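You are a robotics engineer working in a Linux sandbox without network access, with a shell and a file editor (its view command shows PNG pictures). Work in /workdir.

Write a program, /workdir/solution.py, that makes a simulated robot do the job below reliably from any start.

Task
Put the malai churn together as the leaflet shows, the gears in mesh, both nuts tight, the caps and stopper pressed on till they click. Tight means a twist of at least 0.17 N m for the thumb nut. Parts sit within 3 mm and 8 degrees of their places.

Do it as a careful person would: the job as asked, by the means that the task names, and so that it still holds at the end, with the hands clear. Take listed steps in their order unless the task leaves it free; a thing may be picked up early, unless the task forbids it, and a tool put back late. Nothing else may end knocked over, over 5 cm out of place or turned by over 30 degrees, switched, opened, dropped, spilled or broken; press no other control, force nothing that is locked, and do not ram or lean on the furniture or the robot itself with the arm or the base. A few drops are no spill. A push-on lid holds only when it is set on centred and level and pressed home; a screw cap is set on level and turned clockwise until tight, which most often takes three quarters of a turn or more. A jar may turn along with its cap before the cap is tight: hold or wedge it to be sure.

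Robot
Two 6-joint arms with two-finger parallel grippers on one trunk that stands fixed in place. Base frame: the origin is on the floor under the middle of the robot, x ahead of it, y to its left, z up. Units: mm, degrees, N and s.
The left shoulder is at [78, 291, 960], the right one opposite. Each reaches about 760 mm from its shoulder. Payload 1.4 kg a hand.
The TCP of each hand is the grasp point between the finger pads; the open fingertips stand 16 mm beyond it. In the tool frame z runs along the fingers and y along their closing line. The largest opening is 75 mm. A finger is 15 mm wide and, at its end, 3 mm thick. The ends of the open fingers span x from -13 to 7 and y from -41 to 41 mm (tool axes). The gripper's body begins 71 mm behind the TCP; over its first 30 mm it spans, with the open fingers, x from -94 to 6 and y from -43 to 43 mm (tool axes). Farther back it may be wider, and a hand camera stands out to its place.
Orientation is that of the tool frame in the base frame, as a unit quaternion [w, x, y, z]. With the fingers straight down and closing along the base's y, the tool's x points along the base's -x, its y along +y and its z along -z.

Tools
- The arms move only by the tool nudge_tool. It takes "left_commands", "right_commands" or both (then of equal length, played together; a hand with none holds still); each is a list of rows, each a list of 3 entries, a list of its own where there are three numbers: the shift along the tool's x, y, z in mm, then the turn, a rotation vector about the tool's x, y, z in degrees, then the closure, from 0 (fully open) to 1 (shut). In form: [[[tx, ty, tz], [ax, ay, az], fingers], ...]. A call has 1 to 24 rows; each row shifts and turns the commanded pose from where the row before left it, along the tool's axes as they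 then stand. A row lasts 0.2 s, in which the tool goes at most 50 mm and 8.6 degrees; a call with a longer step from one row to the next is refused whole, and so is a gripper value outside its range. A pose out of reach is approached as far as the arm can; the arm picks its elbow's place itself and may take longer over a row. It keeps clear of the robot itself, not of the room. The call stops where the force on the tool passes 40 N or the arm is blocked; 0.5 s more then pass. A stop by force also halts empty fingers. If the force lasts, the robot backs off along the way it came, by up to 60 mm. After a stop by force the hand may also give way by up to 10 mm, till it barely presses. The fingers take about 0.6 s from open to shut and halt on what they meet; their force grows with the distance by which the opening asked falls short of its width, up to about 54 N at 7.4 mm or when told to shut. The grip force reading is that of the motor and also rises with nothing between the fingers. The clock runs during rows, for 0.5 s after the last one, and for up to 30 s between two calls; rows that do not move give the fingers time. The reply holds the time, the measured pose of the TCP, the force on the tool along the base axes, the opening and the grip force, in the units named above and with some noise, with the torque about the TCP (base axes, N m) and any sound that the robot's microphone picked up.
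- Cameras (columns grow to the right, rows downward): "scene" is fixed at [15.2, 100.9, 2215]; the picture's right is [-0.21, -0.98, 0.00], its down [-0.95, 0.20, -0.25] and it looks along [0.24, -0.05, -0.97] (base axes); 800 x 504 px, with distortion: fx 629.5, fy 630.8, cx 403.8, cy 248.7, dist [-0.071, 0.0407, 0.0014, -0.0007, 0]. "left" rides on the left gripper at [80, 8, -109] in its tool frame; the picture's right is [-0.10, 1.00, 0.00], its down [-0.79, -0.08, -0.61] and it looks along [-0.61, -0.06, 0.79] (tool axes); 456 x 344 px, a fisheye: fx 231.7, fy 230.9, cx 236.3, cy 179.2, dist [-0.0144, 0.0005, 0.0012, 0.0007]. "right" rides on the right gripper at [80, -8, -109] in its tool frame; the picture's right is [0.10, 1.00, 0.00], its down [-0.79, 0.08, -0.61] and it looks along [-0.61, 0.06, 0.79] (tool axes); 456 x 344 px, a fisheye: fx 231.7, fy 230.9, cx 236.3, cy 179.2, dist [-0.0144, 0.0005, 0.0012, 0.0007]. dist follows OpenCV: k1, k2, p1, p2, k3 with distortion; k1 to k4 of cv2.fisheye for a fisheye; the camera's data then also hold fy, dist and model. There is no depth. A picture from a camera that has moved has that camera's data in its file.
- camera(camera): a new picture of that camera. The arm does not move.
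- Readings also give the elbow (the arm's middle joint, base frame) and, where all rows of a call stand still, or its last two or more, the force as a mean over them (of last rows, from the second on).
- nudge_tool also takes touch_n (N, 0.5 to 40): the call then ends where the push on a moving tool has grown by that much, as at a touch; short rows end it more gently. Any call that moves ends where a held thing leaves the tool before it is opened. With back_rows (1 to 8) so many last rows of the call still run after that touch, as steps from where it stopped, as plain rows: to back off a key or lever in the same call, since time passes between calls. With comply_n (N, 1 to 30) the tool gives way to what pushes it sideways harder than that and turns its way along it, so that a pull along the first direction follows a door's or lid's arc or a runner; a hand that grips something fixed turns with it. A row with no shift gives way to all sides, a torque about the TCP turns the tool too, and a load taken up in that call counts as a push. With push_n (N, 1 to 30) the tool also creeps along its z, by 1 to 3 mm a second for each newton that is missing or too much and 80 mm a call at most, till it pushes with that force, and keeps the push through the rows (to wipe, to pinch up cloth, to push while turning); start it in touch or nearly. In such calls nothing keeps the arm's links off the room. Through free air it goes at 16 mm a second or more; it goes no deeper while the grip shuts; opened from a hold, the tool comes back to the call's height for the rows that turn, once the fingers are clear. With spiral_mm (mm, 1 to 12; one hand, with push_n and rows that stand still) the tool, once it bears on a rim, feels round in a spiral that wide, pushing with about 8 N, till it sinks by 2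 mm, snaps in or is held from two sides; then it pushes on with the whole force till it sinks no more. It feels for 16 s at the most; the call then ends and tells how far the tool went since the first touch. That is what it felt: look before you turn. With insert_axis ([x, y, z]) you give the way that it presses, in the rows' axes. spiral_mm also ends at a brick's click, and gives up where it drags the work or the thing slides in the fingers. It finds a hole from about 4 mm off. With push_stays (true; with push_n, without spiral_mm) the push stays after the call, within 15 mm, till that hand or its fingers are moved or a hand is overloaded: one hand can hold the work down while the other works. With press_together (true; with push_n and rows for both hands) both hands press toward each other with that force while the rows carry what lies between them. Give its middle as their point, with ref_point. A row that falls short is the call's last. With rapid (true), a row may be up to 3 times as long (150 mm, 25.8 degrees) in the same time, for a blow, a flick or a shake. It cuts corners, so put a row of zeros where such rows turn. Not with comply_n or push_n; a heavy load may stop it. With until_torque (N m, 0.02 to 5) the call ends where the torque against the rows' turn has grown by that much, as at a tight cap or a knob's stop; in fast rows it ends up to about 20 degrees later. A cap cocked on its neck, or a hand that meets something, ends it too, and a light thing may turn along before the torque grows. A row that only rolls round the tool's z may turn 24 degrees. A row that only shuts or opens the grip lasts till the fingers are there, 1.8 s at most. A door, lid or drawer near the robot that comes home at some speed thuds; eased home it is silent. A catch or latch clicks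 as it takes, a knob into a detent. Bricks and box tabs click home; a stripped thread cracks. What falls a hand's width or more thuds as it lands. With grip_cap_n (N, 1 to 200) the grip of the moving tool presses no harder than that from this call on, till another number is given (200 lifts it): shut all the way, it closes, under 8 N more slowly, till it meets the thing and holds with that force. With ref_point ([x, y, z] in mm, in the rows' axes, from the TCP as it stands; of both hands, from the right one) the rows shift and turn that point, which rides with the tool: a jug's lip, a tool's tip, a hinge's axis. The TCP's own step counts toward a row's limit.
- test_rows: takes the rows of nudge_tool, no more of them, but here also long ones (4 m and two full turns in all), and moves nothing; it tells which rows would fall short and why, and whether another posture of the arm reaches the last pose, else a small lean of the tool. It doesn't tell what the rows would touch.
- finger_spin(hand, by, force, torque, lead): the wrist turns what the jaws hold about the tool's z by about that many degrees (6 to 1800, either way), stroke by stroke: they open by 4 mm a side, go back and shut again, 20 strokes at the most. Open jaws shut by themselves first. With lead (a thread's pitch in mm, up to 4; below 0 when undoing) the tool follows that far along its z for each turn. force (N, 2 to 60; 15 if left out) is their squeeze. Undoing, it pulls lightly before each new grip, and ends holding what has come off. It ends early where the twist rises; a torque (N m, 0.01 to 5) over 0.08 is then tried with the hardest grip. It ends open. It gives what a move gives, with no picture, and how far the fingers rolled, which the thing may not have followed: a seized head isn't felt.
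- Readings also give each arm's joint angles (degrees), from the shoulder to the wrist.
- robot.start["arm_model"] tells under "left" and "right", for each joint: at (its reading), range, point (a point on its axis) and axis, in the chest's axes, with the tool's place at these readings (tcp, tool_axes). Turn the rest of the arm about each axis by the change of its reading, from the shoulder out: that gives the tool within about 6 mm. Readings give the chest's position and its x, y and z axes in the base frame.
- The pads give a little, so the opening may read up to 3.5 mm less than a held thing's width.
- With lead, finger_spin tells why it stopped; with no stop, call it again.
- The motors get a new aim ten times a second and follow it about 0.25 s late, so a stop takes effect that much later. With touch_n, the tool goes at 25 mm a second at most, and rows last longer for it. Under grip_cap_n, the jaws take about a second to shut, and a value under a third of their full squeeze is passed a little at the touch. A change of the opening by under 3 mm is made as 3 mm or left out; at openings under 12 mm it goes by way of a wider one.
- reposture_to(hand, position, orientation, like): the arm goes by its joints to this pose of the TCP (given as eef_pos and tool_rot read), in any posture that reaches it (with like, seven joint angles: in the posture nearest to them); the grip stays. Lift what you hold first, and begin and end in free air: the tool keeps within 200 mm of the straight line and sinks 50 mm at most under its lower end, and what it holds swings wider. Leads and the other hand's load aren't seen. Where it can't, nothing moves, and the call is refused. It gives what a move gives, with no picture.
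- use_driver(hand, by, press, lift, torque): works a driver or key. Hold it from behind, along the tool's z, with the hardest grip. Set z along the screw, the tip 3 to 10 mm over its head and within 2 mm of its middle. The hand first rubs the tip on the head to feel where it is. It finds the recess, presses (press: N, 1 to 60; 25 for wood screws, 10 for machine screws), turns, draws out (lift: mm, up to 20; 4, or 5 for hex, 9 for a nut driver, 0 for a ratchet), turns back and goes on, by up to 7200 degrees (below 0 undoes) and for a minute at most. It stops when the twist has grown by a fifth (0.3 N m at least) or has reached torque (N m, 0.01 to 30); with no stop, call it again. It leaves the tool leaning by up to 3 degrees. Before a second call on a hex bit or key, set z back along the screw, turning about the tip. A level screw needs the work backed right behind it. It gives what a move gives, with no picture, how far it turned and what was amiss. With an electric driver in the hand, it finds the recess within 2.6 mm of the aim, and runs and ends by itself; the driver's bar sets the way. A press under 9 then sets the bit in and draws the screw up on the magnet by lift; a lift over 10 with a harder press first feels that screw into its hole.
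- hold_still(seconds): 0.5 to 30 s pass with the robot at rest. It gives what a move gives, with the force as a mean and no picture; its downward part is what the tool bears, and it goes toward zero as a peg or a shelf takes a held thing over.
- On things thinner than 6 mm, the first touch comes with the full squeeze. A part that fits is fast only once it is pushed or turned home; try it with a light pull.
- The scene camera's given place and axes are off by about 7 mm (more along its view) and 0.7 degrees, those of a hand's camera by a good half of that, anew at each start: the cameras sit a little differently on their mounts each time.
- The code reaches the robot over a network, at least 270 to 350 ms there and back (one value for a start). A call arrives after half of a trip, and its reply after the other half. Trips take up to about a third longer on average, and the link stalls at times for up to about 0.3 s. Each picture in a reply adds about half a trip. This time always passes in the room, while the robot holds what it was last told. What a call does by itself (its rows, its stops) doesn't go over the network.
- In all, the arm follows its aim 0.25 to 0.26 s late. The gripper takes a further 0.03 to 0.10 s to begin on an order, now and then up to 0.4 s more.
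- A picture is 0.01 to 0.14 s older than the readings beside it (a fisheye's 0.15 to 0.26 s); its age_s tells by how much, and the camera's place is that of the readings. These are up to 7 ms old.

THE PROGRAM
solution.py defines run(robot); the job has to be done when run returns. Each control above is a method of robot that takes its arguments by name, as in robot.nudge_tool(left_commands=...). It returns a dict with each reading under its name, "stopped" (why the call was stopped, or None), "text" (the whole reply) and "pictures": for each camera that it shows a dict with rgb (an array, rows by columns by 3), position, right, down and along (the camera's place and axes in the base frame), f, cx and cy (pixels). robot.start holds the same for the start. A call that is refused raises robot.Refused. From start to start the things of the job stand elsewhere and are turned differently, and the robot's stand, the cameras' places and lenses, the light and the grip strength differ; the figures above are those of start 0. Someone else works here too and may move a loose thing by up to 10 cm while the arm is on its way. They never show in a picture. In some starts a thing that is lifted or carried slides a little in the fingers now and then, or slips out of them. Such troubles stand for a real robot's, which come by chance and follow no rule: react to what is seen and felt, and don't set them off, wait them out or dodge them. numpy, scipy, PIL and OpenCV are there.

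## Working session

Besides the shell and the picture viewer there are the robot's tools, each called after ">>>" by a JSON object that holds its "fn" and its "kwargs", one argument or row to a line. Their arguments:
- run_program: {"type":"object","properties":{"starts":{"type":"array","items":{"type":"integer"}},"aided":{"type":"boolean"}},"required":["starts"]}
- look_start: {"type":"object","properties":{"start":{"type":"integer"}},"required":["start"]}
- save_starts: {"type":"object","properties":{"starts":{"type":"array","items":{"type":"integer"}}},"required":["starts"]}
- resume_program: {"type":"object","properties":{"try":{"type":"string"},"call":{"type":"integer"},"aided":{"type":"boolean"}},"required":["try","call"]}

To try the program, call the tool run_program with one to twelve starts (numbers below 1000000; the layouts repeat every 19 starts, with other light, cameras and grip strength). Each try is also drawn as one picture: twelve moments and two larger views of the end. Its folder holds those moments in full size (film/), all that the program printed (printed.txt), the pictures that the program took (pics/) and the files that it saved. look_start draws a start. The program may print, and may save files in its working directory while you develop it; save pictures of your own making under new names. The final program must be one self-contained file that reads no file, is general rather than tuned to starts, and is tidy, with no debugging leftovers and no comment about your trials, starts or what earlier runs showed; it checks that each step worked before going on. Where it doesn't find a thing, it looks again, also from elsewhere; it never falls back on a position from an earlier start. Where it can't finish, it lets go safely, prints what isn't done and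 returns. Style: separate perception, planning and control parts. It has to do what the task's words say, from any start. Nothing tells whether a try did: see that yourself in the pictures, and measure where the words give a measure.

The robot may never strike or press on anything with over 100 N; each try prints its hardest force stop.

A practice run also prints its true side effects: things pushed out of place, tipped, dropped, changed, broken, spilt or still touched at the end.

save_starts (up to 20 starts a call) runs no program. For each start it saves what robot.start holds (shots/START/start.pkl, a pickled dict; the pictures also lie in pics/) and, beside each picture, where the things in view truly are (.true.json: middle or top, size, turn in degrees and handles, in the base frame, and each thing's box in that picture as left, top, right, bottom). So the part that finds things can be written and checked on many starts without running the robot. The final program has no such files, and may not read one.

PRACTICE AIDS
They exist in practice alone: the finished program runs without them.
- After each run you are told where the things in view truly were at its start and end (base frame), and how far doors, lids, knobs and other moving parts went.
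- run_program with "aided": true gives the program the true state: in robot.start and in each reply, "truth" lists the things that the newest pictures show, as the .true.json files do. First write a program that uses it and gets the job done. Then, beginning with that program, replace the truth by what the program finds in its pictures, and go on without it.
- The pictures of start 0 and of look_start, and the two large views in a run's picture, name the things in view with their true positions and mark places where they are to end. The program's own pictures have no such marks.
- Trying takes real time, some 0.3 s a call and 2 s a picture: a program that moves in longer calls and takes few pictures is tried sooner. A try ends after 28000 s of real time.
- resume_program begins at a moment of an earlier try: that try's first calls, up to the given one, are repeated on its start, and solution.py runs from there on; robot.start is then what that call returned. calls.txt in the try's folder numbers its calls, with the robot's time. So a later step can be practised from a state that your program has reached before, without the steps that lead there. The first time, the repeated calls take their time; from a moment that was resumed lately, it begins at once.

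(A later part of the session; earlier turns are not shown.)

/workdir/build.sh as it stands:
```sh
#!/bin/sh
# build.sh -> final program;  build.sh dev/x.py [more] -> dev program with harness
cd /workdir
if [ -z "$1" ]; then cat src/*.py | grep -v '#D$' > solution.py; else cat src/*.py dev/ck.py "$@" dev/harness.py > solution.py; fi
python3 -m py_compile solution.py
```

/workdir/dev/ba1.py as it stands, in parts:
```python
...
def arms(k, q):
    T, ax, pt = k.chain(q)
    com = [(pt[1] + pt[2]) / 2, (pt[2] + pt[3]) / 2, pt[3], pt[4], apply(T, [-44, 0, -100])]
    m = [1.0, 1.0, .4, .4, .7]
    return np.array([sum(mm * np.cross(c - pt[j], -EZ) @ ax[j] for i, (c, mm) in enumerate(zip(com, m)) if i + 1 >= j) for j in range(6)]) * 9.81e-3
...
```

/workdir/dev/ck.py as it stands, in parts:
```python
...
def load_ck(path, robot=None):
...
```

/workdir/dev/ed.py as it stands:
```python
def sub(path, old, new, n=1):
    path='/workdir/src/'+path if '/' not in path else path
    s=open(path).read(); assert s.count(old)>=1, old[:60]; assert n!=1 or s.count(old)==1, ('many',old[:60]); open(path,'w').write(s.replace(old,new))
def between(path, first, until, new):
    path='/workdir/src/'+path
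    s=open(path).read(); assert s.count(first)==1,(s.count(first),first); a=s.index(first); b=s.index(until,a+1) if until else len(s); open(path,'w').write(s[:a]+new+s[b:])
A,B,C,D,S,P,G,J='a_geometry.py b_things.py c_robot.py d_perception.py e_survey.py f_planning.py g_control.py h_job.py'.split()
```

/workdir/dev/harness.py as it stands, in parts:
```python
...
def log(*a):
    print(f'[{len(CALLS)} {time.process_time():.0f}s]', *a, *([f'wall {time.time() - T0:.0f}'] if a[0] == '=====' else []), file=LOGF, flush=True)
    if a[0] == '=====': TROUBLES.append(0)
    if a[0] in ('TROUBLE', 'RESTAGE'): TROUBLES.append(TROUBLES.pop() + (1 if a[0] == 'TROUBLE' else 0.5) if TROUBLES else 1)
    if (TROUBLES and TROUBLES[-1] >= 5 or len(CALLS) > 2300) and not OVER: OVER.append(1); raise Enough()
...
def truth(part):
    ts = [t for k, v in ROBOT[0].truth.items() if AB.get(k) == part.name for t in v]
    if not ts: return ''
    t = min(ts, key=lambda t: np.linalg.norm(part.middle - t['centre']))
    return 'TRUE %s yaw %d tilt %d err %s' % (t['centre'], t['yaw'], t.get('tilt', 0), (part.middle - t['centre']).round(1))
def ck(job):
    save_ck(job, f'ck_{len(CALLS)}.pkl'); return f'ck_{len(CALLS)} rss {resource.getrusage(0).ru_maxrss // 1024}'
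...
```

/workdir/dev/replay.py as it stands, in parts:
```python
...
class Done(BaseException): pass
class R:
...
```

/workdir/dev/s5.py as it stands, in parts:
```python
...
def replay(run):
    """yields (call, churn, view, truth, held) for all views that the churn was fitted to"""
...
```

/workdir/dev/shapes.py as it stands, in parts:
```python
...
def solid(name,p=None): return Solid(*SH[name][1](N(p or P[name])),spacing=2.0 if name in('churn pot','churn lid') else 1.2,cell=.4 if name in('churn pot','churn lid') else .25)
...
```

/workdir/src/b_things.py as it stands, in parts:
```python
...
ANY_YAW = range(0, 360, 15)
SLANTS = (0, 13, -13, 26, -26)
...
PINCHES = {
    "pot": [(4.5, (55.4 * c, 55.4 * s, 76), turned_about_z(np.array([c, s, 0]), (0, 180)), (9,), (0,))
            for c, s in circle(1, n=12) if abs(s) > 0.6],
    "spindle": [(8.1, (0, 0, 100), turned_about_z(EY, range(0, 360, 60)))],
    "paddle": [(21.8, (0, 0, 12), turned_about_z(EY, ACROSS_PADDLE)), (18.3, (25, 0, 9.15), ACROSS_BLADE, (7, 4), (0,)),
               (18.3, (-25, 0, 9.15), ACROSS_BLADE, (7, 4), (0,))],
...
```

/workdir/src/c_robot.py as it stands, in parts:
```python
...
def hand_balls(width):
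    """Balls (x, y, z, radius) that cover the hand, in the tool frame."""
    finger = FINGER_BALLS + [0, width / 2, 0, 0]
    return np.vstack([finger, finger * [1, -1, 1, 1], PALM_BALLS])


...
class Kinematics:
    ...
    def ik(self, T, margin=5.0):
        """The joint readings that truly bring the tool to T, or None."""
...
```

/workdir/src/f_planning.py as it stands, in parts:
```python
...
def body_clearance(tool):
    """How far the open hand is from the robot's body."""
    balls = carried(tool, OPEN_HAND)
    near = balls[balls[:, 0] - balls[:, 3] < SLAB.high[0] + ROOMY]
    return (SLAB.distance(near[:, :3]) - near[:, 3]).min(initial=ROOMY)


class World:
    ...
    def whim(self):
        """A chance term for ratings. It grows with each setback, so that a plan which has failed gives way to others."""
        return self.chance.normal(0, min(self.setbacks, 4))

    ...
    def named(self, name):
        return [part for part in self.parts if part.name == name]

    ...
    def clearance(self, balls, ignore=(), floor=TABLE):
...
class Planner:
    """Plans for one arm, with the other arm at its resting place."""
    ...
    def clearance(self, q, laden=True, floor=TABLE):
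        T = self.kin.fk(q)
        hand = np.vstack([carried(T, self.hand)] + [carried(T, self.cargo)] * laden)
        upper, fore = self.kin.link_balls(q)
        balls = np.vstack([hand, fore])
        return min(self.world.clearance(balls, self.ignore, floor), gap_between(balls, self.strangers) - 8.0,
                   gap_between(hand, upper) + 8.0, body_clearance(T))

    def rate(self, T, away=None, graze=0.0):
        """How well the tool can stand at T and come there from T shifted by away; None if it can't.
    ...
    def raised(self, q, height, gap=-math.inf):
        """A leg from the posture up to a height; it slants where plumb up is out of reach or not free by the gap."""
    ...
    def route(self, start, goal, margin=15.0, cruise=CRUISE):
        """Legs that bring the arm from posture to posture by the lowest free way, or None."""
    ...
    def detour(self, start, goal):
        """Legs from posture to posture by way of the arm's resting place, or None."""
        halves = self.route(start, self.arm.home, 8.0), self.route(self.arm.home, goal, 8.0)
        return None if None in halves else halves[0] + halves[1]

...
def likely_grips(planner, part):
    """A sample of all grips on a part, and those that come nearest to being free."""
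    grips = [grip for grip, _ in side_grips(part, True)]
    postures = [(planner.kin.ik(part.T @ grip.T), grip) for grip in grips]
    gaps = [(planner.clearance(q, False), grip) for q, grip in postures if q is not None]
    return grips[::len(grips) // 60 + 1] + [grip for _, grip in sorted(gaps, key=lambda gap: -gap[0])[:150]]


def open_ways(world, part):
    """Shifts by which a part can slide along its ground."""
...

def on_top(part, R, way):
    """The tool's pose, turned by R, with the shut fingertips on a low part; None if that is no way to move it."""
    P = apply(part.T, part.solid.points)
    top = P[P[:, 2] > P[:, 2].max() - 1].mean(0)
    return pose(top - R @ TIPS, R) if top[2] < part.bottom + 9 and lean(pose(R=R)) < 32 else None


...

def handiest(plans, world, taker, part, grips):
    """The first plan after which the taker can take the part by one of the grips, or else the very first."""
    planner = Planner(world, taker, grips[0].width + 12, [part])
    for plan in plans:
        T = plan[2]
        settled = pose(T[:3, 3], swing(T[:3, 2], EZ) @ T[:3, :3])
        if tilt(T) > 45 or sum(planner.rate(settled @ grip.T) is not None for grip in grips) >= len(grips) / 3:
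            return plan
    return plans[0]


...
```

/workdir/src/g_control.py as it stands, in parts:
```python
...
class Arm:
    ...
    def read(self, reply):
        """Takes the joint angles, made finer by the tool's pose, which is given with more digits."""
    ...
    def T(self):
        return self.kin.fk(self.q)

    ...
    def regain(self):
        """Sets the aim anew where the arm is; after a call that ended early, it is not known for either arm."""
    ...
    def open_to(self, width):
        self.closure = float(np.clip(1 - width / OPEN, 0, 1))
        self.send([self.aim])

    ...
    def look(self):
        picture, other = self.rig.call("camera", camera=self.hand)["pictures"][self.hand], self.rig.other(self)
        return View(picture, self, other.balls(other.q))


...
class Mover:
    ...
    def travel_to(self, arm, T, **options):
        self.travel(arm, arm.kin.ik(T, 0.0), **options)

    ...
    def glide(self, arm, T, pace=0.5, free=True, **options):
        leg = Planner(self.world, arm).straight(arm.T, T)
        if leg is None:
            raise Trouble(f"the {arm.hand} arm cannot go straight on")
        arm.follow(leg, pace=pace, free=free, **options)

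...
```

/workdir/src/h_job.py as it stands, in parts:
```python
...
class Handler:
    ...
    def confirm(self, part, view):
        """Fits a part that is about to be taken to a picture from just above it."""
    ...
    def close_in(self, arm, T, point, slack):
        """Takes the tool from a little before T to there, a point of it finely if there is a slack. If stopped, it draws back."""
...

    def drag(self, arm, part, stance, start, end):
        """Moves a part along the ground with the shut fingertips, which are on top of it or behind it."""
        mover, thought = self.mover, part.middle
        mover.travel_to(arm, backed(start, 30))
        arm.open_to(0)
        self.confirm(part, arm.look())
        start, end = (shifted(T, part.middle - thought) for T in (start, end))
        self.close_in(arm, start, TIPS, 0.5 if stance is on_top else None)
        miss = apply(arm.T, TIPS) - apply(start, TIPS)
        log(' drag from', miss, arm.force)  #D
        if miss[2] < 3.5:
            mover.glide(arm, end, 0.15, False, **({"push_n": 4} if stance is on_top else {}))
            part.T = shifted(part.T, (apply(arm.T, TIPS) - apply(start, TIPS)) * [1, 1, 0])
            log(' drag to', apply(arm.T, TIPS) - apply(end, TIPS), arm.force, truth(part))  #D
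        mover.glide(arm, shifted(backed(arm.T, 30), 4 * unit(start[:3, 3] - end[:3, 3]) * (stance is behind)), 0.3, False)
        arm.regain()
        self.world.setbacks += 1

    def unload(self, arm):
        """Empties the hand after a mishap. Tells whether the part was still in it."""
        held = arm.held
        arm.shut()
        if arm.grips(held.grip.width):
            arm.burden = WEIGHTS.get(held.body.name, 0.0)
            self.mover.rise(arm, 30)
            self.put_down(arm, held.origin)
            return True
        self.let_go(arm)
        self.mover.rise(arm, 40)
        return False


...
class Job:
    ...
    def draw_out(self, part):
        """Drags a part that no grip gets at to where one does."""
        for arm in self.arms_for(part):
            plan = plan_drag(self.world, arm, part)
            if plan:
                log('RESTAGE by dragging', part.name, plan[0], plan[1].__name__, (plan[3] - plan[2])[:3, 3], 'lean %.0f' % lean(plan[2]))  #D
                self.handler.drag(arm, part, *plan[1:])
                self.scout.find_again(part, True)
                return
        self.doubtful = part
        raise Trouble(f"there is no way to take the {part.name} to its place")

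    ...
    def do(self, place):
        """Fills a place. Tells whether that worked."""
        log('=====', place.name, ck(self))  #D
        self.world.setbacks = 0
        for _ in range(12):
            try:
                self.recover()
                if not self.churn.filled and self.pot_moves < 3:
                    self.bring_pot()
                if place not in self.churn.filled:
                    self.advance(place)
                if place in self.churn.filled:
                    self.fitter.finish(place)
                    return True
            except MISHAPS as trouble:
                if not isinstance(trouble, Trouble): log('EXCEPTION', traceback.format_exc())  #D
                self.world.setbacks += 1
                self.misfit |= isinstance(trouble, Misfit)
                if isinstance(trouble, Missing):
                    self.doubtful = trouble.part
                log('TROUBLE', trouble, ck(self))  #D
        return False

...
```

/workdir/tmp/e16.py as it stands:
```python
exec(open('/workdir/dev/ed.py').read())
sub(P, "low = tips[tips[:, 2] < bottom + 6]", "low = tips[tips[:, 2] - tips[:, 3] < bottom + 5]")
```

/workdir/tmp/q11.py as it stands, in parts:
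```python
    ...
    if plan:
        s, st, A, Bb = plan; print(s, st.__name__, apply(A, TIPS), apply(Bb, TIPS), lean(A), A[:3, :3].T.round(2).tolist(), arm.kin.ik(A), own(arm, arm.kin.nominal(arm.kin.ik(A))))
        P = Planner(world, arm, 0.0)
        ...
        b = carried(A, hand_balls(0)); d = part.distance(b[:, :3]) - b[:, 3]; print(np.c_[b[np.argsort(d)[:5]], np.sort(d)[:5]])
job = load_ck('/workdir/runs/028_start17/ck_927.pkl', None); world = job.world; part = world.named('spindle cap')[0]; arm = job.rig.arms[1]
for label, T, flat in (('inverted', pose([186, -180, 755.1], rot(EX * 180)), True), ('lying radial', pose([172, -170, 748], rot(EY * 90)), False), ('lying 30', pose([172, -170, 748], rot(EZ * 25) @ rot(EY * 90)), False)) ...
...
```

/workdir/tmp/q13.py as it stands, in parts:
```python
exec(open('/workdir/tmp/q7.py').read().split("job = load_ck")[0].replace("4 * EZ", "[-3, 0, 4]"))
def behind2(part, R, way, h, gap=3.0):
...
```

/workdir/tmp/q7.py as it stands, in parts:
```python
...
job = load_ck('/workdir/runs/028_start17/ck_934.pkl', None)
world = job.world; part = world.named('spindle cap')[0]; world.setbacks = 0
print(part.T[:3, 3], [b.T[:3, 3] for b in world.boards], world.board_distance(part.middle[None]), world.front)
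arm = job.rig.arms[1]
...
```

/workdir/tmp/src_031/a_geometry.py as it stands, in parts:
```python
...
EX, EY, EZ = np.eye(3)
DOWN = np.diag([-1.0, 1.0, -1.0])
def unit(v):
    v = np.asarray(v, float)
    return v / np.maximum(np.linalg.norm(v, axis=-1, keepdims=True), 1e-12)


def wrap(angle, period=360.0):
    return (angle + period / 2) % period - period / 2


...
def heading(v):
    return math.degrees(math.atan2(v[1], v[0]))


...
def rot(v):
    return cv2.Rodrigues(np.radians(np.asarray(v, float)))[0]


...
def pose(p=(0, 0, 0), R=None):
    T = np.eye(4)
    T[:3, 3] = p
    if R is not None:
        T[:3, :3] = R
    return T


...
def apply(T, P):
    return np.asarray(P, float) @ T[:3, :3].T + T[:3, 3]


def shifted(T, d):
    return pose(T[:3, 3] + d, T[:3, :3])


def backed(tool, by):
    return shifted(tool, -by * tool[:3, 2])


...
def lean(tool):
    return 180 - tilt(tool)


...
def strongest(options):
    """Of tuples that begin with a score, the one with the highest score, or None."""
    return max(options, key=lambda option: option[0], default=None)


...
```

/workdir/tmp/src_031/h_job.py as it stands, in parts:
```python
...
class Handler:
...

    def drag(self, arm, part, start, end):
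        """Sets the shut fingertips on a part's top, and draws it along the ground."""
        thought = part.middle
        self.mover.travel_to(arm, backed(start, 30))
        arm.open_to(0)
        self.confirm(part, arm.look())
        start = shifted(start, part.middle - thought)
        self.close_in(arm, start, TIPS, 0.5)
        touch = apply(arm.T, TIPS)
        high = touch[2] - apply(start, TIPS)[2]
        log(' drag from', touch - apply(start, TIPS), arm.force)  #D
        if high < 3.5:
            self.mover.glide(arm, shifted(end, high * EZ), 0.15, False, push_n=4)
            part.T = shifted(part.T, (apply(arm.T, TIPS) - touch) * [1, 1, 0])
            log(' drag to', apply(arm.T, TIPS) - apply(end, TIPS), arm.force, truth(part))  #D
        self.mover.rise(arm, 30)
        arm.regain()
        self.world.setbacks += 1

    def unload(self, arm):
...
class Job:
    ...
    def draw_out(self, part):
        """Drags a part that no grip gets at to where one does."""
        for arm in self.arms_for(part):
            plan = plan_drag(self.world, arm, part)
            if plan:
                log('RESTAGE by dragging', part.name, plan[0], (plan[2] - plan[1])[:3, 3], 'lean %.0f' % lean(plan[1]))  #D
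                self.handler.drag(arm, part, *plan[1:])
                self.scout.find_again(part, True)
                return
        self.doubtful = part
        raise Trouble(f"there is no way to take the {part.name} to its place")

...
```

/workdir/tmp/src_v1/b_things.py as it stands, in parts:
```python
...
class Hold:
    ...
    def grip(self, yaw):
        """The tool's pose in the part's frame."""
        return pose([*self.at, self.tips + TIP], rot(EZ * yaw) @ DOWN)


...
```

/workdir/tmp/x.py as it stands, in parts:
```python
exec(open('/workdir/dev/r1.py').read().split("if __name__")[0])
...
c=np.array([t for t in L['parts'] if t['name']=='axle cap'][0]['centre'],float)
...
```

```bash
cd /workdir; cat > tmp/e17.py <<'EOF'
exec(open('/workdir/dev/ed.py').read())
between(P, "def on_top(part, R, way):", "def handiest(", '''def lowest_tip(R):
    """The lowest point of the shut fingers, in the tool frame, when the tool is turned by R."""
    balls = hand_balls(0.0)
    bottoms = balls[:, :3] - balls[:, 3:] * R[2]
    return bottoms[bottoms @ R[2] < (bottoms @ R[2]).min() + 0.7].mean(0)


def plan_drag(world, arm, part):
    """A stroke of the fingertips on a part's top that brings it within more grips: its score, start and end; or None."""
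    shut, opened = Planner(world, arm, 0.0, [part]), Planner(world, arm, PINCHES[part.name][0][0] + 12, [part])
    P = apply(part.T, part.solid.points)
    top, foot = P[P[:, 2] > P[:, 2].max() - 1].mean(0), arm.kin.foot
    turns = (rot(EZ * yaw) @ rot(EX * roll) @ rot(EY * slant) @ DOWN
             for roll, slant, yaw in itertools.product((0, 15, -15, 30, -30, 45, -45, 55, -55), SLANTS, ANY_YAW))
    starts = (T for R in turns if shut.rate(T := pose(top - R @ lowest_tip(R), R)) is not None)
    starts, grips, plans = list(itertools.islice(starts, 30)), likely_grips(opened, part), []
    for shift in open_ways(world, part) if starts else ():
        count = sum(opened.rate(shifted(part.T, shift) @ grip.T, graze=1.5) is not None for grip in grips)
        swung = rot(EZ * wrap(heading(top + shift - foot) - heading(top - foot)))
        for start, turn in itertools.product(starts, (np.eye(3), swung)) if count else ():
            end = pose(top + shift, turn) @ pose(-top) @ start
            if shut.rate(end, graze=1.0) is not None:
                plans.append((math.log(count) - np.linalg.norm(shift) / 30 + world.whim() / 4, start, end))
                break
    return strongest(plans)


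''')
between(J, "    def drag(self, arm, part, stance, start, end):", "    def unload(", '''    def drag(self, arm, part, start, end):
        """Draws a part along the ground with the shut fingertips on its top; a tall one may roll over instead."""
        mover, thought, tip = self.mover, part.middle, lowest_tip(start[:3, :3])
        mover.travel_to(arm, backed(start, 30))
        arm.open_to(0)
        self.confirm(part, arm.look())
        start, end = (shifted(T, part.middle - thought) for T in (start, end))
        self.close_in(arm, start, tip, 0.5)
        miss = apply(arm.T, tip) - apply(start, tip)
        log(' drag from', miss, arm.force)  #D
        if miss[2] < 3.5:
            mover.glide(arm, end, 0.15, False, push_n=3)
            part.T = shifted(part.T, (apply(arm.T, tip) - apply(start, tip)) * [1, 1, 0])
            log(' drag to', apply(arm.T, tip) - apply(end, tip), arm.force, truth(part))  #D
        mover.glide(arm, backed(arm.T, 30), 0.3, False)
        arm.regain()
        self.world.setbacks += 1

''')
sub(J, "plan[0], plan[1].__name__, (plan[3] - plan[2])[:3, 3], 'lean %.0f' % lean(plan[2]))", "plan[0], (plan[2] - plan[1])[:3, 3], 'lean %.0f' % lean(plan[1]))")
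EOF
cp -r src tmp/src_034pre; python3 tmp/e17.py
python3 - <<'EOF'
s=open('/workdir/tmp/q11.py').read()
s=s.replace("s, st, A, Bb = plan; print(s, st.__name__,", "s, A, Bb = plan; print(s,").split("job = load_ck('/workdir/runs/028_start17/ck_927.pkl', None); world")[0]
open('/workdir/tmp/q14.py','w').write(s)
EOF
time python3 tmp/q14.py | cut -c1-400; cat dev/x2.py dev/which.py
```

```text
028_start17/ck_927 [ 166.41 -161.1   739.99] 10.101112365722656
0.8529610277865572 [ 164.07 -164.14  757.38] [ 177.93 -156.14  757.38] 46.450287901158276 [[-0.1, -0.98, 0.16], [-0.68, 0.18, 0.71], [-0.72, -0.04, -0.69]] [ 36.3   47.07 112.17  63.33  62.25 -55.48] 9.119667363699769
route False
[[ 166.58 -159.24  756.36    1.78   -0.52]
 [ 166.4  -161.09  756.65    1.78   -0.22]
 [ 166.21 -162.94  756.95    1.78    0.08]
 [ 168.32 -157.41  757.35    1.95    0.3 ]
 [ 166.03 -164.78  757.25    1.78    0.38]]
028_start36/ck_1109 [ 166.53 -161.96  739.93] 10.13709020614624
0.8529610277865572 [ 164.18 -165.    757.32] [ 178.04 -157.    757.32] 46.450287901158276 [[-0.1, -0.98, 0.16], [-0.68, 0.18, 0.71], [-0.72, -0.04, -0.69]] [ 36.15  47.09 112.24  63.35  62.48 -55.46] 9.339747429147245
route False
[[ 166.7  -160.11  756.29    1.78   -0.52]
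 [ 166.51 -161.96  756.59    1.78   -0.22]
 [ 166.33 -163.8   756.89    1.78    0.08]
 [ 168.43 -158.28  757.28    1.95    0.3 ]
 [ 166.14 -165.65  757.19    1.78    0.38]]
028_start12/ck_408 [ 212.09 -369.74  739.87] 6.12254786491394
1.492216416693005 [ 206.83 -369.74  746.5 ] [ 206.83 -449.74  746.5 ] 26.0 [[-0.9, 0.0, 0.44], [0.0, 1.0, 0.0], [-0.44, 0.0, -0.9]] [-15.87  35.41 127.57  40.86  96.08 -11.82] 8.038535675773119
route True
[[ 214.6  -371.44  746.4     1.95    1.53]
 [ 217.11 -371.63  747.63    2.17    1.58]
 [ 217.11 -367.85  747.63    2.17    1.59]
 [ 214.6  -368.04  746.4     1.95    1.71]
 [ 208.71 -371.29  747.03    1.78    1.84]]
def run(robot):
    ck = {17: '/workdir/runs/028_start17/ck_927.pkl', 36: '/workdir/runs/028_start36/ck_1109.pkl'}[WHICH]
    job = load_ck(ck, robot)
    try:
        for place in LEAFLET_STEPS[12:]:
            if not job.do(place): break
    finally:
        job.leave()
WHICH = 17
real	0m28.481s
user	0m28.529s
sys	0m0.196s
```

```bash
cd /workdir; cat > tmp/q15.py <<'EOF'
exec(open('/workdir/tmp/q7.py').read().split("job = load_ck")[0].replace("4 * EZ", "[-3, 0, 4]"))
job = load_ck('/workdir/runs/028_start17/ck_927.pkl', None)
world = job.world; part = world.named('spindle cap')[0]; world.setbacks = 0; arm = job.rig.arms[1]
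s, A, Bb = plan_drag(world, arm, part)
P = Planner(world, arm); goal = arm.kin.ik(backed(A, 30))
print(arm.width, arm.T[:3, 3], P.clearance(arm.q), P.clearance(goal), body_clearance(backed(A, 30)), P.route(arm.q, goal) is not None, P.detour(arm.q, goal) is not None)
low = backed(A, 30)[2, 3]
for h in low + np.array([0, 25, 50, 80, 110, 140, 180, 230, 290]):
    print(h, P.raised(goal, h, min(15, P.clearance(goal)) - 2) is not None, P.raised(arm.q, h, 13) is not None)
print(P.route(arm.home, goal, 8.0) is not None)
EOF
python3 tmp/q15.py
```

```text
26.1 [289.76  47.42 921.39] 30.0 11.208160589956732 11.186495872224056 False True
789.0776832856409 True True
814.0776832856409 True True
839.0776832856409 True True
869.0776832856409 False True
899.0776832856409 False True
929.0776832856409 False True
969.0776832856409 False True
1019.0776832856409 False True
1079.077683285641 False False
True
```

```bash
cd /workdir; ./build.sh dev/which.py dev/x2.py
```

```text
(no output)
```

>>> {"fn": "resume_program", "kwargs": {
  "try": "028_start17",
  "call": 927,
  "aided": true
}}

```text
start 17: the program ran to its end; ended at 2716 s after 488 calls; force stops 0; side effects: none; picture: runs/034_start17/film.png
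truly, at the start (base frame, mm): churn pot middle [251.0, 104.0, 792.0], turned -125.0 degrees; churn spindle middle [243.0, 377.0, 810.0], turned -80.0 degrees; churn paddle middle [188.0, 441.0, 759.0], turned 28.0 degrees; churn paddle middle [233.0, 560.0, 759.0], turned 126.0 degrees; paddle spacer middle [323.0, 348.0, 754.0], turned -94.0 degrees; churn lid middle [388.0, 530.0, 769.0], turned -166.0 degrees; brass bush middle [298.0, -166.0, 757.0], turned 61.0 degrees; small gear middle [331.0, -107.0, 759.0], turned -142.0 degrees; thrust ring middle [245.0, -77.0, 752.0], turned -72.0 degrees; crank gear middle [411.0, -132.0, 771.0], turned -139.0 degrees; axle cap middle [418.0, -215.0, 757.0], turned -91.0 degrees; spindle cap middle [167.0, -162.0, 747.0], turned -100.0 degrees; filler stopper middle [305.0, -216.0, 758.0], turned -95.0 degrees; thumb nut middle [257.0, -145.0, 757.0], turned -107.0 degrees; thumb nut middle [456.0, -250.0, 757.0], turned 39.0 degrees; gear board middle [340.0, -153.0, 745.0], turned -95.0 degrees
truly, at the end (base frame, mm): churn pot middle [289.0, 50.0, 792.0], turned -51.0 degrees; churn spindle middle [290.0, 49.0, 806.0], turned -115.0 degrees; churn lid middle [289.0, 49.0, 844.0], turned 129.0 degrees; brass bush middle [289.0, 49.0, 832.0], turned 36.0 degrees; small gear middle [290.0, 49.0, 848.0], turned 126.0 degrees; crank gear middle [255.0, 21.0, 861.0], turned 130.0 degrees; axle cap middle [418.0, -215.0, 757.0], turned -91.0 degrees; spindle cap middle [168.0, -164.0, 747.0], turned -104.0 degrees; filler stopper middle [318.0, 71.0, 833.0], turned -73.0 degrees; thumb nut middle [335.0, -7.0, 838.0], turned -142.0 degrees; thumb nut middle [244.0, 107.0, 838.0], turned 70.0 degrees; paddle board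 middle [320.0, 461.0, 754.0], turned -80.0 degrees; gear board middle [340.0, -153.0, 745.0], turned -95.0 degrees
```

```bash
cd /workdir; grep -v "^   \|examine\|seen\|held" runs/034_start17/log.txt | cut -c1-170 | head -70
```

```text
[0 1s] ===== spindle cap ck_0 rss 311 wall 2
[26 109s] RESTAGE by dragging spindle cap 0.8529610277865572 [13.86  8.    0.  ] lean 51
[30 109s] confirm spindle cap borne 0.64 alike 0.85 [-2.1  -0.93 -0.05 -0.04 -0.01  0.  ] TRUE [167.0, -162.0, 747.0] yaw -100 tilt 0 err [-2.7 -0.   0.5]
[31 109s]  at [ 0.04  0.4   4.47 -0.12  0.34  0.05] lean 51 right [ 22.  46. 120.  55.  51. -34.]
[33 109s]    trim [4.84 1.28] [-1.96  0.27  0.3 ] [-1.08  0.22 -0.02] [-0.02 -0.08  0.05] [1.81 1.49 1.2 ]
[34 109s]    trim [1.94 0.83] [-0.75 -0.02 -0.03] [ 0.02 -0.01 -0.03] [ 0.03 -0.01 -0.02] [1.81 1.53 1.2 ]
[35 109s]    trim [1.87 0.72] [-0.73  0.01  0.01] [-0.07  0.03  0.04] [-0.09  0.01  0.01] [2.06 1.53 1.2 ]
[36 109s]    trim [1.53 0.92] [-0.59 -0.12 -0.13] [-0.02 -0.09 -0.01] [ 0.05 -0.02  0.01] [2.31 1.53 1.2 ]
[37 109s]    trim [1.65 0.55] [-0.65  0.04  0.05] [-0.01  0.01  0.02] [ 0.07  0.01 -0.03] [2.4  1.53 1.2 ]
[38 109s]    trim [1.59 0.35] [-0.63  0.12  0.12] [-0.09 -0.05 -0.01] [-0.06 -0.02  0.04] [2.4  1.53 1.2 ]
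[39 109s]    trim [1.4  0.31] [-0.55  0.1   0.1 ] [0.01 0.01 0.  ] [-0.   -0.   -0.01] [2.4  1.53 1.2 ]
[41 109s]  drag from [3.32 2.26 0.48] [-2.7  0.   4.3]
[42 109s]  drag to [-11.95   5.58  -3.94] [-2.1 -1.7  3.3] TRUE [167.0, -162.0, 747.0] yaw -100 tilt 0 err [-0.8 13.6  0.5]
[44 109s]  regained [ 0.06  0.    0.04 -0.03 -0.05  0.08]
[76 220s] RESTAGE by dragging spindle cap 0.6856218017645903 [16.  0.  0.] lean 46
[79 220s] confirm spindle cap borne 0.69 alike 0.84 [ 0.23 -0.6  -0.02 -0.08 -0.01  0.  ] TRUE [167.0, -162.0, 747.0] yaw -100 tilt 0 err [-3.   0.2  0.5]
[80 220s]  at [-0.71  0.08  3.89 -0.03  0.2  -0.19] lean 46 right [ 23.  40. 124.  50.  52. -39.]
[82 220s]    trim [4.85 1.39] [-1.73  0.27  0.24] [-1.28  0.25 -0.06] [-0.1  -0.07 -0.04] [2.4  1.53 1.2 ]
[82 220s]  drag from [ 4.06  1.43 -0.05] [-0.1 -0.8 -0.1]
[83 220s]  drag to [-8.57  3.4  -1.38] [-2.7 -0.8  5.9] TRUE [167.0, -162.0, 747.0] yaw -101 tilt 0 err [4.5 3.6 0.5]
[85 220s]  regained [ 0.08  0.01  0.    0.02 -0.05  0.01]
[113 329s] RESTAGE by dragging spindle cap 0.8402998412571526 [16.  0.  0.] lean 46
[116 329s] confirm spindle cap borne 0.70 alike 0.85 [-0.51  0.46 -0.02 -0.07  0.02 -0.  ] TRUE [167.0, -162.0, 747.0] yaw -101 tilt 0 err [-3.  -0.3  0.5]
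[117 329s]  at [ 0.44 -1.58  3.77 -0.1   0.02  0.04] lean 46 right [ 23.  40. 124.  51.  52. -40.]
[119 329s]    trim [3.96 2.72] [-1.4  -0.39 -0.35] [-1.63 -0.63 -0.05] [-0.13  0.   -0.02] [2.4  1.55 1.2 ]
[120 329s]    trim [-0.96 -0.98] [0.33 0.22 0.18] [0.61 0.45 0.07] [ 0.    0.   -0.02] [2.17 1.31 1.2 ]
[121 329s]    trim [0.55 1.02] [-0.19 -0.3  -0.25] [-0.05 -0.17 -0.05] [ 0.11  0.02 -0.01] [1.89 1.1  1.2 ]
[123 329s]  drag from [2.82 1.45 0.38] [-1.  -0.4  1.8]
[124 329s]  drag to [-9.86  3.93 -0.97] [-2.4  0.4  6.1] TRUE [167.0, -163.0, 747.0] yaw -101 tilt 0 err [3.2 4.7 0.5]
[126 329s]  regained [ 0.06 -0.    0.04  0.03 -0.02  0.08]
[153 434s] RESTAGE by dragging spindle cap 1.0060410960805473 [16.  0.  0.] lean 46
[156 434s] confirm spindle cap borne 0.66 alike 0.86 [-0.42  0.59 -0.05 -0.1  -0.03 -0.  ] TRUE [167.0, -163.0, 747.0] yaw -101 tilt 0 err [-2.5  0.5  0.5]
[157 434s]  at [-0.02  0.03  4.23  0.11 -0.19 -0.22] lean 46 right [ 23.  40. 124.  50.  52. -40.]
[159 434s]    trim [4.64 1.56] [-1.65  0.16  0.14] [-1.56 -0.06  0.01] [-0.04 -0.02  0.01] [2.02 1.23 1.2 ]
[159 434s]  drag from [ 4.78  2.6  -0.14] [-2.1  0.3  0.2]
[160 434s]  drag to [-9.81  3.02 -1.26] [-1.7 -0.6  6.2] TRUE [167.0, -163.0, 747.0] yaw -101 tilt 0 err [3.7 3.5 0.5]
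[162 434s]  regained [ 0.02  0.09 -0.03  0.09 -0.08  0.02]
[189 530s] RESTAGE by dragging spindle cap 2.3990379636547625 [13.86  8.    0.  ] lean 46
[192 530s] confirm spindle cap borne 0.69 alike 0.87 [-0.81  0.65 -0.   -0.03 -0.05  0.  ] TRUE [168.0, -163.0, 747.0] yaw -101 tilt 0 err [-3.2  0.1  0.5]
[193 530s]  at [ 0.49 -0.26  4.83  0.11 -0.11 -0.13] lean 46 right [ 23.  40. 124.  51.  52. -40.]
[195 530s]    trim [4.59 2.23] [-1.62 -0.11 -0.1 ] [-1.74 -0.    0.05] [ 0.1  -0.01 -0.01] [2.02 1.23 1.2 ]
[195 530s]  drag from [ 5.92  2.61 -0.13] [-1.  -0.4 -1.4]
[196 530s]  drag to [-10.42   3.26  -2.56] [-0.9 -1.7  2.6] TRUE [167.0, -163.0, 747.0] yaw -101 tilt 0 err [ 1.2 11.3  0.5]
[198 530s]  regained [ 0.17 -0.01  0.01 -0.01 -0.03  0.11]
[225 625s] RESTAGE by dragging spindle cap 1.438424136619398 [14.   24.25  0.  ] lean 46
[228 625s] confirm spindle cap borne 0.68 alike 0.86 [-0.38  0.93 -0.02 -0.08 -0.03  0.  ] TRUE [167.0, -163.0, 747.0] yaw -101 tilt 0 err [-2.5  0.3  0.5]
[229 625s]  at [-1.97 -0.71  3.7   0.02  0.45 -0.04] lean 46 right [ 23.  41. 124.  51.  52. -40.]
[231 625s]    trim [5.97 1.7 ] [-2.14  0.32  0.29] [-0.95  0.19  0.01] [-0.03 -0.01 -0.02] [1.9  1.23 1.2 ]
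[232 625s]    trim [2.94 1.05] [-1.04  0.08  0.07] [-0.05 -0.01  0.01] [-0.   -0.01  0.01] [1.9  1.36 1.2 ]
[233 625s]    trim [2.84 0.97] [-1.    0.09  0.08] [-0.03 -0.01 -0.03] [ 0.04 -0.01 -0.01] [1.9  1.36 1.2 ]
[234 625s]    trim [2.72 0.77] [-0.96  0.15  0.13] [ 0.05 -0.01  0.01] [ 0.02  0.01 -0.04] [1.9  1.36 1.2 ]
[235 625s]    trim [2.7  0.68] [-0.95  0.18  0.16] [-0.01 -0.01  0.01] [ 0.05 -0.01 -0.01] [1.9  1.36 1.2 ]
[236 625s]    trim [2.72 0.51] [-0.96  0.25  0.21] [-0.02  0.   -0.01] [-0.06 -0.04  0.03] [1.9  1.55 1.2 ]
[237 625s]    trim [2.57 0.63] [-0.9   0.18  0.15] [-0.01  0.03 -0.01] [-0.02  0.01 -0.01] [1.9  1.79 1.2 ]
[237 625s]  drag from [1.57 1.01 0.35] [-0.6 -0.3 -0.5]
[238 625s]  drag to [-14.86   6.32  -3.76] [-1.5 -1.4  2.6] TRUE [167.0, -163.0, 747.0] yaw -101 tilt 0 err [-3.4 30.9  0.5]
[240 625s]  regained [ 0.17  0.04 -0.01  0.06 -0.08  0.01]
[271 727s] RESTAGE by dragging spindle cap 0.9438696861940871 [13.86  8.    0.  ] lean 46
[274 727s] confirm spindle cap borne 0.67 alike 0.86 [-1.32  0.92 -0.01 -0.08 -0.03 -0.  ] TRUE [167.0, -163.0, 747.0] yaw -101 tilt 0 err [-2.8  0.5  0.5]
[275 727s]  at [-1.99 -0.15  4.96 -0.01  0.43 -0.21] lean 46 right [ 23.  40. 125.  51.  52. -40.]
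[277 727s]    trim [7.6  2.17] [-2.73  0.41  0.37] [-1.32  0.62 -0.  ] [ 0.18 -0.01 -0.02] [1.9  1.94 1.2 ]
[278 727s]    trim [3.81 1.88] [-1.33 -0.09 -0.07] [-0.05 -0.09 -0.03] [-0.05  0.   -0.02] [1.9  1.74 1.2 ]
[279 727s]    trim [3.45 1.59] [-1.2  -0.04 -0.03] [-0.1  -0.14  0.01] [-0.02 -0.01 -0.  ] [1.9  1.74 1.2 ]
[279 727s]  drag from [2.75 1.44 0.25] [-1.1 -1.8  0.7]
[280 727s]  drag to [-14.09   6.79  -4.9 ] [-2.  -2.9  3.5] TRUE [168.0, -163.0, 747.0] yaw -101 tilt 0 err [-4.  15.3  0.5]
[282 727s]  regained [ 0.05  0.01  0.02 -0.02 -0.02  0.08]
[309 824s] RESTAGE by dragging spindle cap -0.24912419818232467 [16.  0.  0.] lean 46
[312 824s] confirm spindle cap borne 0.67 alike 0.88 [ 0.25 -0.51 -0.03 -0.09 -0.04 -0.  ] TRUE [168.0, -163.0, 747.0] yaw -101 tilt 0 err [-3.  -0.5  0.5]
[313 824s]  at [-0.78 -0.46  4.29 -0.21  0.2  -0.12] lean 46 right [ 23.  40. 124.  51.  52. -40.]
[315 824s]    trim [5.19 1.88] [-1.85  0.12  0.11] [-1.45 -0.05 -0.  ] [ 0.01 -0.03  0.02] [1.9  1.74 1.2 ]
```

```bash
cd /workdir; cat > tmp/e18.py <<'EOF'
exec(open('/workdir/dev/ed.py').read())
between(J, "    def drag(self, arm, part, start, end):", "    def unload(", '''    def drag(self, arm, part, start, end):
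        """Draws a part along the ground with the shut fingertips on its top; a tall one may roll over instead."""
        mover, thought, tip = self.mover, part.middle, lowest_tip(start[:3, :3])
        tall, way = apply(start, tip)[2] > part.bottom + 9, unit(apply(end, tip) - apply(start, tip))
        mover.travel_to(arm, backed(start, 30))
        arm.open_to(0)
        self.confirm(part, arm.look())
        start, end = (shifted(T, part.middle - thought) for T in (start, end))
        self.close_in(arm, shifted(start, -2 * tall * (way + EZ)), tip, None if tall else 0.5)
        log(' drag from', apply(arm.T, tip) - apply(start, tip), arm.force)  #D
        if apply(arm.T, tip)[2] < apply(start, tip)[2] + 3.5:
            if tall:
                mover.glide(arm, shifted(end, 7 * way - 4 * EZ), 0.1, False)
            else:
                mover.glide(arm, end, 0.15, False, push_n=4)
            part.T = shifted(part.T, (apply(arm.T, tip) - apply(start, tip)) * [1, 1, 0])
            log(' drag to', apply(arm.T, tip) - apply(end, tip), arm.force, truth(part))  #D
        mover.glide(arm, backed(arm.T, 30), 0.3, False)
        arm.regain()
        self.world.setbacks += 1

''')
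sub(J, """                log('TROUBLE', trouble, ck(self))  #D
""", """                print(f"While fitting the {place.name}:", trouble)
                log('TROUBLE', trouble, ck(self))  #D
""")
EOF
python3 tmp/e18.py; grep -v "^   \|examine\|seen\|held" runs/034_start17/log.txt | tail -5 | cut -c1-170; cat dev/harness.py | head -70; ./build.sh dev/none.py && timeout 500 python3 dev/replay.py 025_start16; tail -3 tmp/replay/log.txt | cut -c1-200
```

```text
[480 1240s]  at [-0.07 -0.39  3.13  0.18 -0.1  -0.07] lean 46 right [ 23.  40. 125.  50.  52. -40.]
[482 1240s]    trim [2.88 1.47] [-1.02 -0.09 -0.08] [-0.95  0.02 -0.01] [-0.06  0.02  0.02] [2.4 2.4 1.2]
[482 1240s]  drag from [3.13 0.87 0.08] [ 0.3 -0.5  0.7]
[483 1240s]  drag to [-10.83   2.21  -0.63] [-2.7 -0.2  6.2] TRUE [168.0, -164.0, 748.0] yaw -104 tilt 0 err [ 1.3  2.7 -0.5]
[485 1240s]  regained [ 0.03  0.04  0.   -0.   -0.07  0.09]
# ---- dev harness ----
import pickle, time, traceback, os, sys
cv2.setNumThreads(1)
np.set_printoptions(precision=2, suppress=True, linewidth=170)
CALLS, LOOKS, NOTES, TAG = [], [], [], [None]
LOGF = open('log.txt', 'w')
TROUBLES, T0, OVER = [], time.time(), []
class Enough(BaseException): pass
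def log(*a):
    print(f'[{len(CALLS)} {time.process_time():.0f}s]', *a, *([f'wall {time.time() - T0:.0f}'] if a[0] == '=====' else []), file=LOGF, flush=True)
    if a[0] == '=====': TROUBLES.append(0)
    if a[0] in ('TROUBLE', 'RESTAGE'): TROUBLES.append(TROUBLES.pop() + (1 if a[0] == 'TROUBLE' else 0.5) if TROUBLES else 1)
    if (TROUBLES and TROUBLES[-1] >= 5 or len(CALLS) > 2300) and not OVER: OVER.append(1); raise Enough()
class Logged:
    def __init__(s, robot): s.robot = robot; s.start = robot.start; s.Refused = robot.Refused; s.truth = {}; s.note(robot.start)
    def note(s, r):
        seen = {}
        for t in r.get('truth') or []: seen.setdefault(t['name'], []).append(t)
        s.truth.update(seen)
    def __getattr__(s, name):
        def f(**kw):
            r = getattr(s.robot, name)(**kw); s.note(r)
            k = {a: b for a, b in r.items() if a != 'pictures' and (a != 'text' or r['stopped'] or 'heard' in b or name not in ('nudge_tool', 'camera'))}
            k['pictures'] = {c: {a: b for a, b in p.items() if a != 'rgb'} for c, p in (r.get('pictures') or {}).items()}
            CALLS.append((name, kw, k)); return r
        return f
_look = Arm.look
def look(self):
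    v = _look(self); v.call = len(CALLS); v.index = len(LOOKS)
    LOOKS.append(dict(call=len(CALLS), hand=self.hand, q=v.q, width=v.width, strangers=v.strangers[v.strangers[:, 3] > 8].astype(np.float32), tag=TAG[0], by=sys._getframe(1).f_code.co_name, held=self.held and (self.held.body.name, self.held.T.copy()), white=self.white, errors=self.kin.errors.copy(), mount=self.mount.copy(), strain=self.aim - self.reading))
    return v
Arm.look = look
_learn = Friction.learn
def learn(self, way, load, lead):
    NOTES.append(('friction', id(self), way.copy(), load.copy(), lead.copy(), self.lead(way, load))); _learn(self, way, load, lead)
Friction.learn = learn
SENDS = []
_send = Arm.send
def send(self, aims, *a, **o):
    rec = dict(hand=self.hand, by=sys._getframe(1).f_code.co_name, call=len(CALLS), aim0=self.aim.copy(), r0=self.reading.copy(), q0=self.q.copy(), aims=np.array(aims), way=self.way.copy(),
               held=self.held.body.name if self.held else None, burden=self.burden, terms=self.friction.terms.copy(), goal=sys._getframe(1).f_locals.get('last'), load=self.kin.gravity(self.q))
    try: return _send(self, aims, *a, **o)
    finally: rec.update(r1=self.reading.copy(), q1=self.q.copy(), load1=self.kin.gravity(self.q), force=self.force.copy()); SENDS.append(rec)
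Arm.send = send
AB = {'churn pot':'pot','churn spindle':'spindle','churn paddle':'paddle','paddle spacer':'spacer','churn lid':'lid','brass bush':'bush','small gear':'gear','thrust ring':'ring','crank gear':'crank','axle cap':'axle cap','spindle cap':'spindle cap','filler stopper':'stopper','thumb nut':'nut'}
ROBOT = [None]
def truth(part):
    ts = [t for k, v in ROBOT[0].truth.items() if AB.get(k) == part.name for t in v]
    if not ts: return ''
    t = min(ts, key=lambda t: np.linalg.norm(part.middle - t['centre']))
    return 'TRUE %s yaw %d tilt %d err %s' % (t['centre'], t['yaw'], t.get('tilt', 0), (part.middle - t['centre']).round(1))
def ck(job):
    save_ck(job, f'ck_{len(CALLS)}.pkl'); return f'ck_{len(CALLS)} rss {resource.getrusage(0).ru_maxrss // 1024}'
import resource
_run = run
HIT = set()
def _line(code, n):
    if code.co_filename == run.__code__.co_filename: HIT.add((code.co_qualname, n))
    return sys.monitoring.DISABLE
def run(robot):
    try: sys.monitoring.use_tool_id(3, 'cov'); sys.monitoring.register_callback(3, sys.monitoring.events.LINE, _line); sys.monitoring.set_events(3, sys.monitoring.events.LINE)
    except Exception as e: print('no cov', e)
    lg = ROBOT[0] = Logged(robot)
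    try: _run(lg)
    except Enough: print('ENOUGH', len(CALLS))
    except Exception: TROUBLES.clear(); log(traceback.format_exc()); print(traceback.format_exc()[-150:])
    finally:
        pickle.dump(HIT, open('cov.pkl', 'wb'))
        st = {a: b for a, b in robot.start.items() if a != 'pictures'}
        st['pictures'] = {c: {a: b for a, b in p.items() if a != 'rgb'} for c, p in (robot.start.get('pictures') or {}).items()}
replayed 67 of 959
[55 5s]  regained [ 0.02 -0.06 -0.1   0.09 -0.    0.01]
[59 7s] examine lid [549.27 402.48] ('0.76', 'lid', 'tilt 0', True, 'TRUE [548.0, 401.0, 769.0] yaw -103 tilt 0 err [-0.3  0.3  0.4]') [208, 208, 207]
[61 8s]  regained [ 0.18  0.06 -0.12 -0.12  0.12 -0.02]
```

```bash
cd /workdir; cat dev/replay.py; cat tmp/replay/log.txt | cut -c1-200 | tail -12; sed -n 1,14p runs/025_start16/log.txt | cut -c1-200
```

```text
"""smoke test: feeds solution.py the logged replies of a run, whatever it asks"""
import sys, os, glob, pickle, cv2, types
d=glob.glob('/workdir/runs/'+sys.argv[1]+'*')[0]; L=pickle.load(open(d+'/log.pkl','rb'))
files=sorted((f for f in glob.glob(d+'/pics/*.png') if not f.split('/')[-1].startswith('000')), key=lambda f:int(f.split('/')[-1].split('_')[0]))
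class Done(BaseException): pass
class R:
    class Refused(Exception): pass
    start=L['start']; k=0; p=0
    def __getattr__(s,name):
        def f(**kw):
            if name=='test_rows' and (R.k>=len(L['calls']) or L['calls'][R.k][0]!=name): return dict(text='',stopped=None)
            if R.k>=len(L['calls']) or L['calls'][R.k][0]!=name: raise Done()
            r=dict(L['calls'][R.k][2]); r.setdefault('text',''); R.k+=1
            if name=='camera':
                r['pictures']={c:dict(p,rgb=cv2.imread(files[R.p])[...,::-1].copy()) for c,p in r['pictures'].items()}; R.p+=1
            return r
        return f
os.makedirs('/workdir/tmp/replay',exist_ok=True); os.chdir('/workdir/tmp/replay')
m=types.ModuleType('solution'); sys.modules['solution']=m; exec(compile(open('/workdir/solution.py').read(),'solution.py','exec'),m.__dict__)
try: m.run(R())
except Done: print('replayed',R.k,'of',len(L['calls']))
[9 1s] mount 0.8883874489815682
[17 1s] mount 0.9109078603908859
[52 4s] bearings 0.65 0.65 TRUE [474.0, 25.0, 792.0] yaw 17 tilt 0 err [-1.6 -0.6  0.2] 275.0 -585.0
[52 4s] spindle 0.57 TRUE [377.0, 250.0, 810.0] yaw -90 tilt 0 err [-0.9 -0.6  0.3]
[55 5s]  regained [ 0.02 -0.06 -0.1   0.09 -0.    0.01]
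[59 7s] examine lid [549.27 402.48] ('0.76', 'lid', 'tilt 0', True, 'TRUE [548.0, 401.0, 769.0] yaw -103 tilt 0 err [-0.3  0.3  0.4]') [208, 208, 207]
[61 8s]  regained [ 0.18  0.06 -0.12 -0.12  0.12 -0.02]
[9 1s] mount 0.8883874489815682
[17 1s] mount 0.9109078603908859
[52 7s] bearings 0.69 0.65 0.58 TRUE [474.0, 25.0, 792.0] yaw 17 tilt 0 err [-1.2 -0.5  0.2] TRUE [377.0, 250.0, 810.0] yaw -90 tilt 0 err [-0.8 -0.6  0.3] 275.0 -585.0
[55 8s]  regained [ 0.02 -0.06 -0.1   0.09 -0.    0.01]
[59 11s] examine lid [549.25 402.66] 0.77 ('lid', 'tilt 0', True, 'TRUE [548.0, 401.0, 769.0] yaw -103 tilt 0 err [-0.3  0.5  0.4]') [208, 208, 207]
[61 12s]  regained [ 0.18  0.06 -0.12 -0.12  0.12 -0.02]
[68 14s] examine crank [ 311.19 -293.98] 0.64 ('crank', 'tilt 12', False, 'TRUE [309.0, -294.0, 767.0] yaw -168 tilt 12 err [ 0.5 -0.9  0.5]') [160, 159, 159]
[70 15s]  regained [ 0.    0.07 -0.01 -0.12  0.12  0.06]
[76 17s] examine paddle [326.18 308.24] 0.71 ('paddle', 'tilt 0', True, 'TRUE [329.0, 307.0, 759.0] yaw -18 tilt 0 err [ 0.3 -0.2  0.2]') [165, 223, 191]
[84 20s] examine paddle [510.48 171.09] 0.56 ('paddle', 'tilt 10', False, 'TRUE [510.0, 174.0, 756.0] yaw -108 tilt 9 err [ 0.7 -0.4  0. ]') [165, 166, 165]
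[90 21s]  regained [ 0.05 -0.1   0.    0.02 -0.1  -0.08]
[92 21s] examine spacer [341.51 459.93] 0.65 ('spacer', 'tilt 0', True, 'TRUE [344.0, 464.0, 744.0] yaw 44 tilt 0 err [-0.2  0.9 -0.2]') [150, 149, 150]
[94 22s]  regained [ 0.11  0.01 -0.01 -0.18 -0.09 -0.06]
[100 24s] examine gear [ 450.22 -233.63] 0.61 ('bush', 'tilt 0', True, 'TRUE [447.0, -234.0, 757.0] yaw -116 tilt 0 err [-0.1 -0.5 -0. ]') [157, 156, 157]
```

```bash
cd /workdir; python3 - <<'EOF'
s=open('dev/replay.py').read()
s=s.replace("""            if R.k>=len(L['calls']) or L['calls'][R.k][0]!=name: raise Done()
""","""            C=L['calls']
            if name=='camera':
                while R.k<len(C) and C[R.k][0]!='camera': R.k+=1
            if R.k>=len(C): raise Done()
            if name!='camera' and C[R.k][0]=='camera':
                R.extra+=1
                if R.extra>150: raise Done()
                return dict(next(c[2] for c in C[R.k::-1] if c[0]!='camera'),text='',heard=None)
""").replace("k=0; p=0","k=0; p=0; extra=0")
open('dev/replay.py','w').write(s)
EOF
timeout 400 python3 dev/replay.py 025_start16; grep "=====\|TROUBLE\|EXCEP\|Error\|PLACED\|SCREWED" tmp/replay/log.txt | cut -c1-150
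```

```text
Not fitted: spacer, paddle, lid, ring, bush, stopper, nut, nut, crank, gear, spindle cap, axle cap
["pictures"][self.hand], self.rig.other(self)
                     ~~~~~~~~~~~~~~~~~~~~~~~~~~~~~~~~~~~~~~~~~~~~~~~~~~~~~^^^^^^^^^^^
KeyError: 'right'

[145 29s] ===== spindle ck_145 rss 305 wall 26
[199 30s] PLACED spindle  TRUE [357.0, 0.0, 806.0] yaw -93 tilt 0 err [ 0.2 -0.9  1. ]
[199 30s] ===== paddle ck_199 rss 305 wall 27
[228 31s] PLACED paddle  TRUE [357.0, 0.0, 779.0] yaw -34 tilt 0 err [-0.9 -0.9  1. ]
[228 31s] ===== spacer ck_228 rss 305 wall 28
KeyError: 'right'
```

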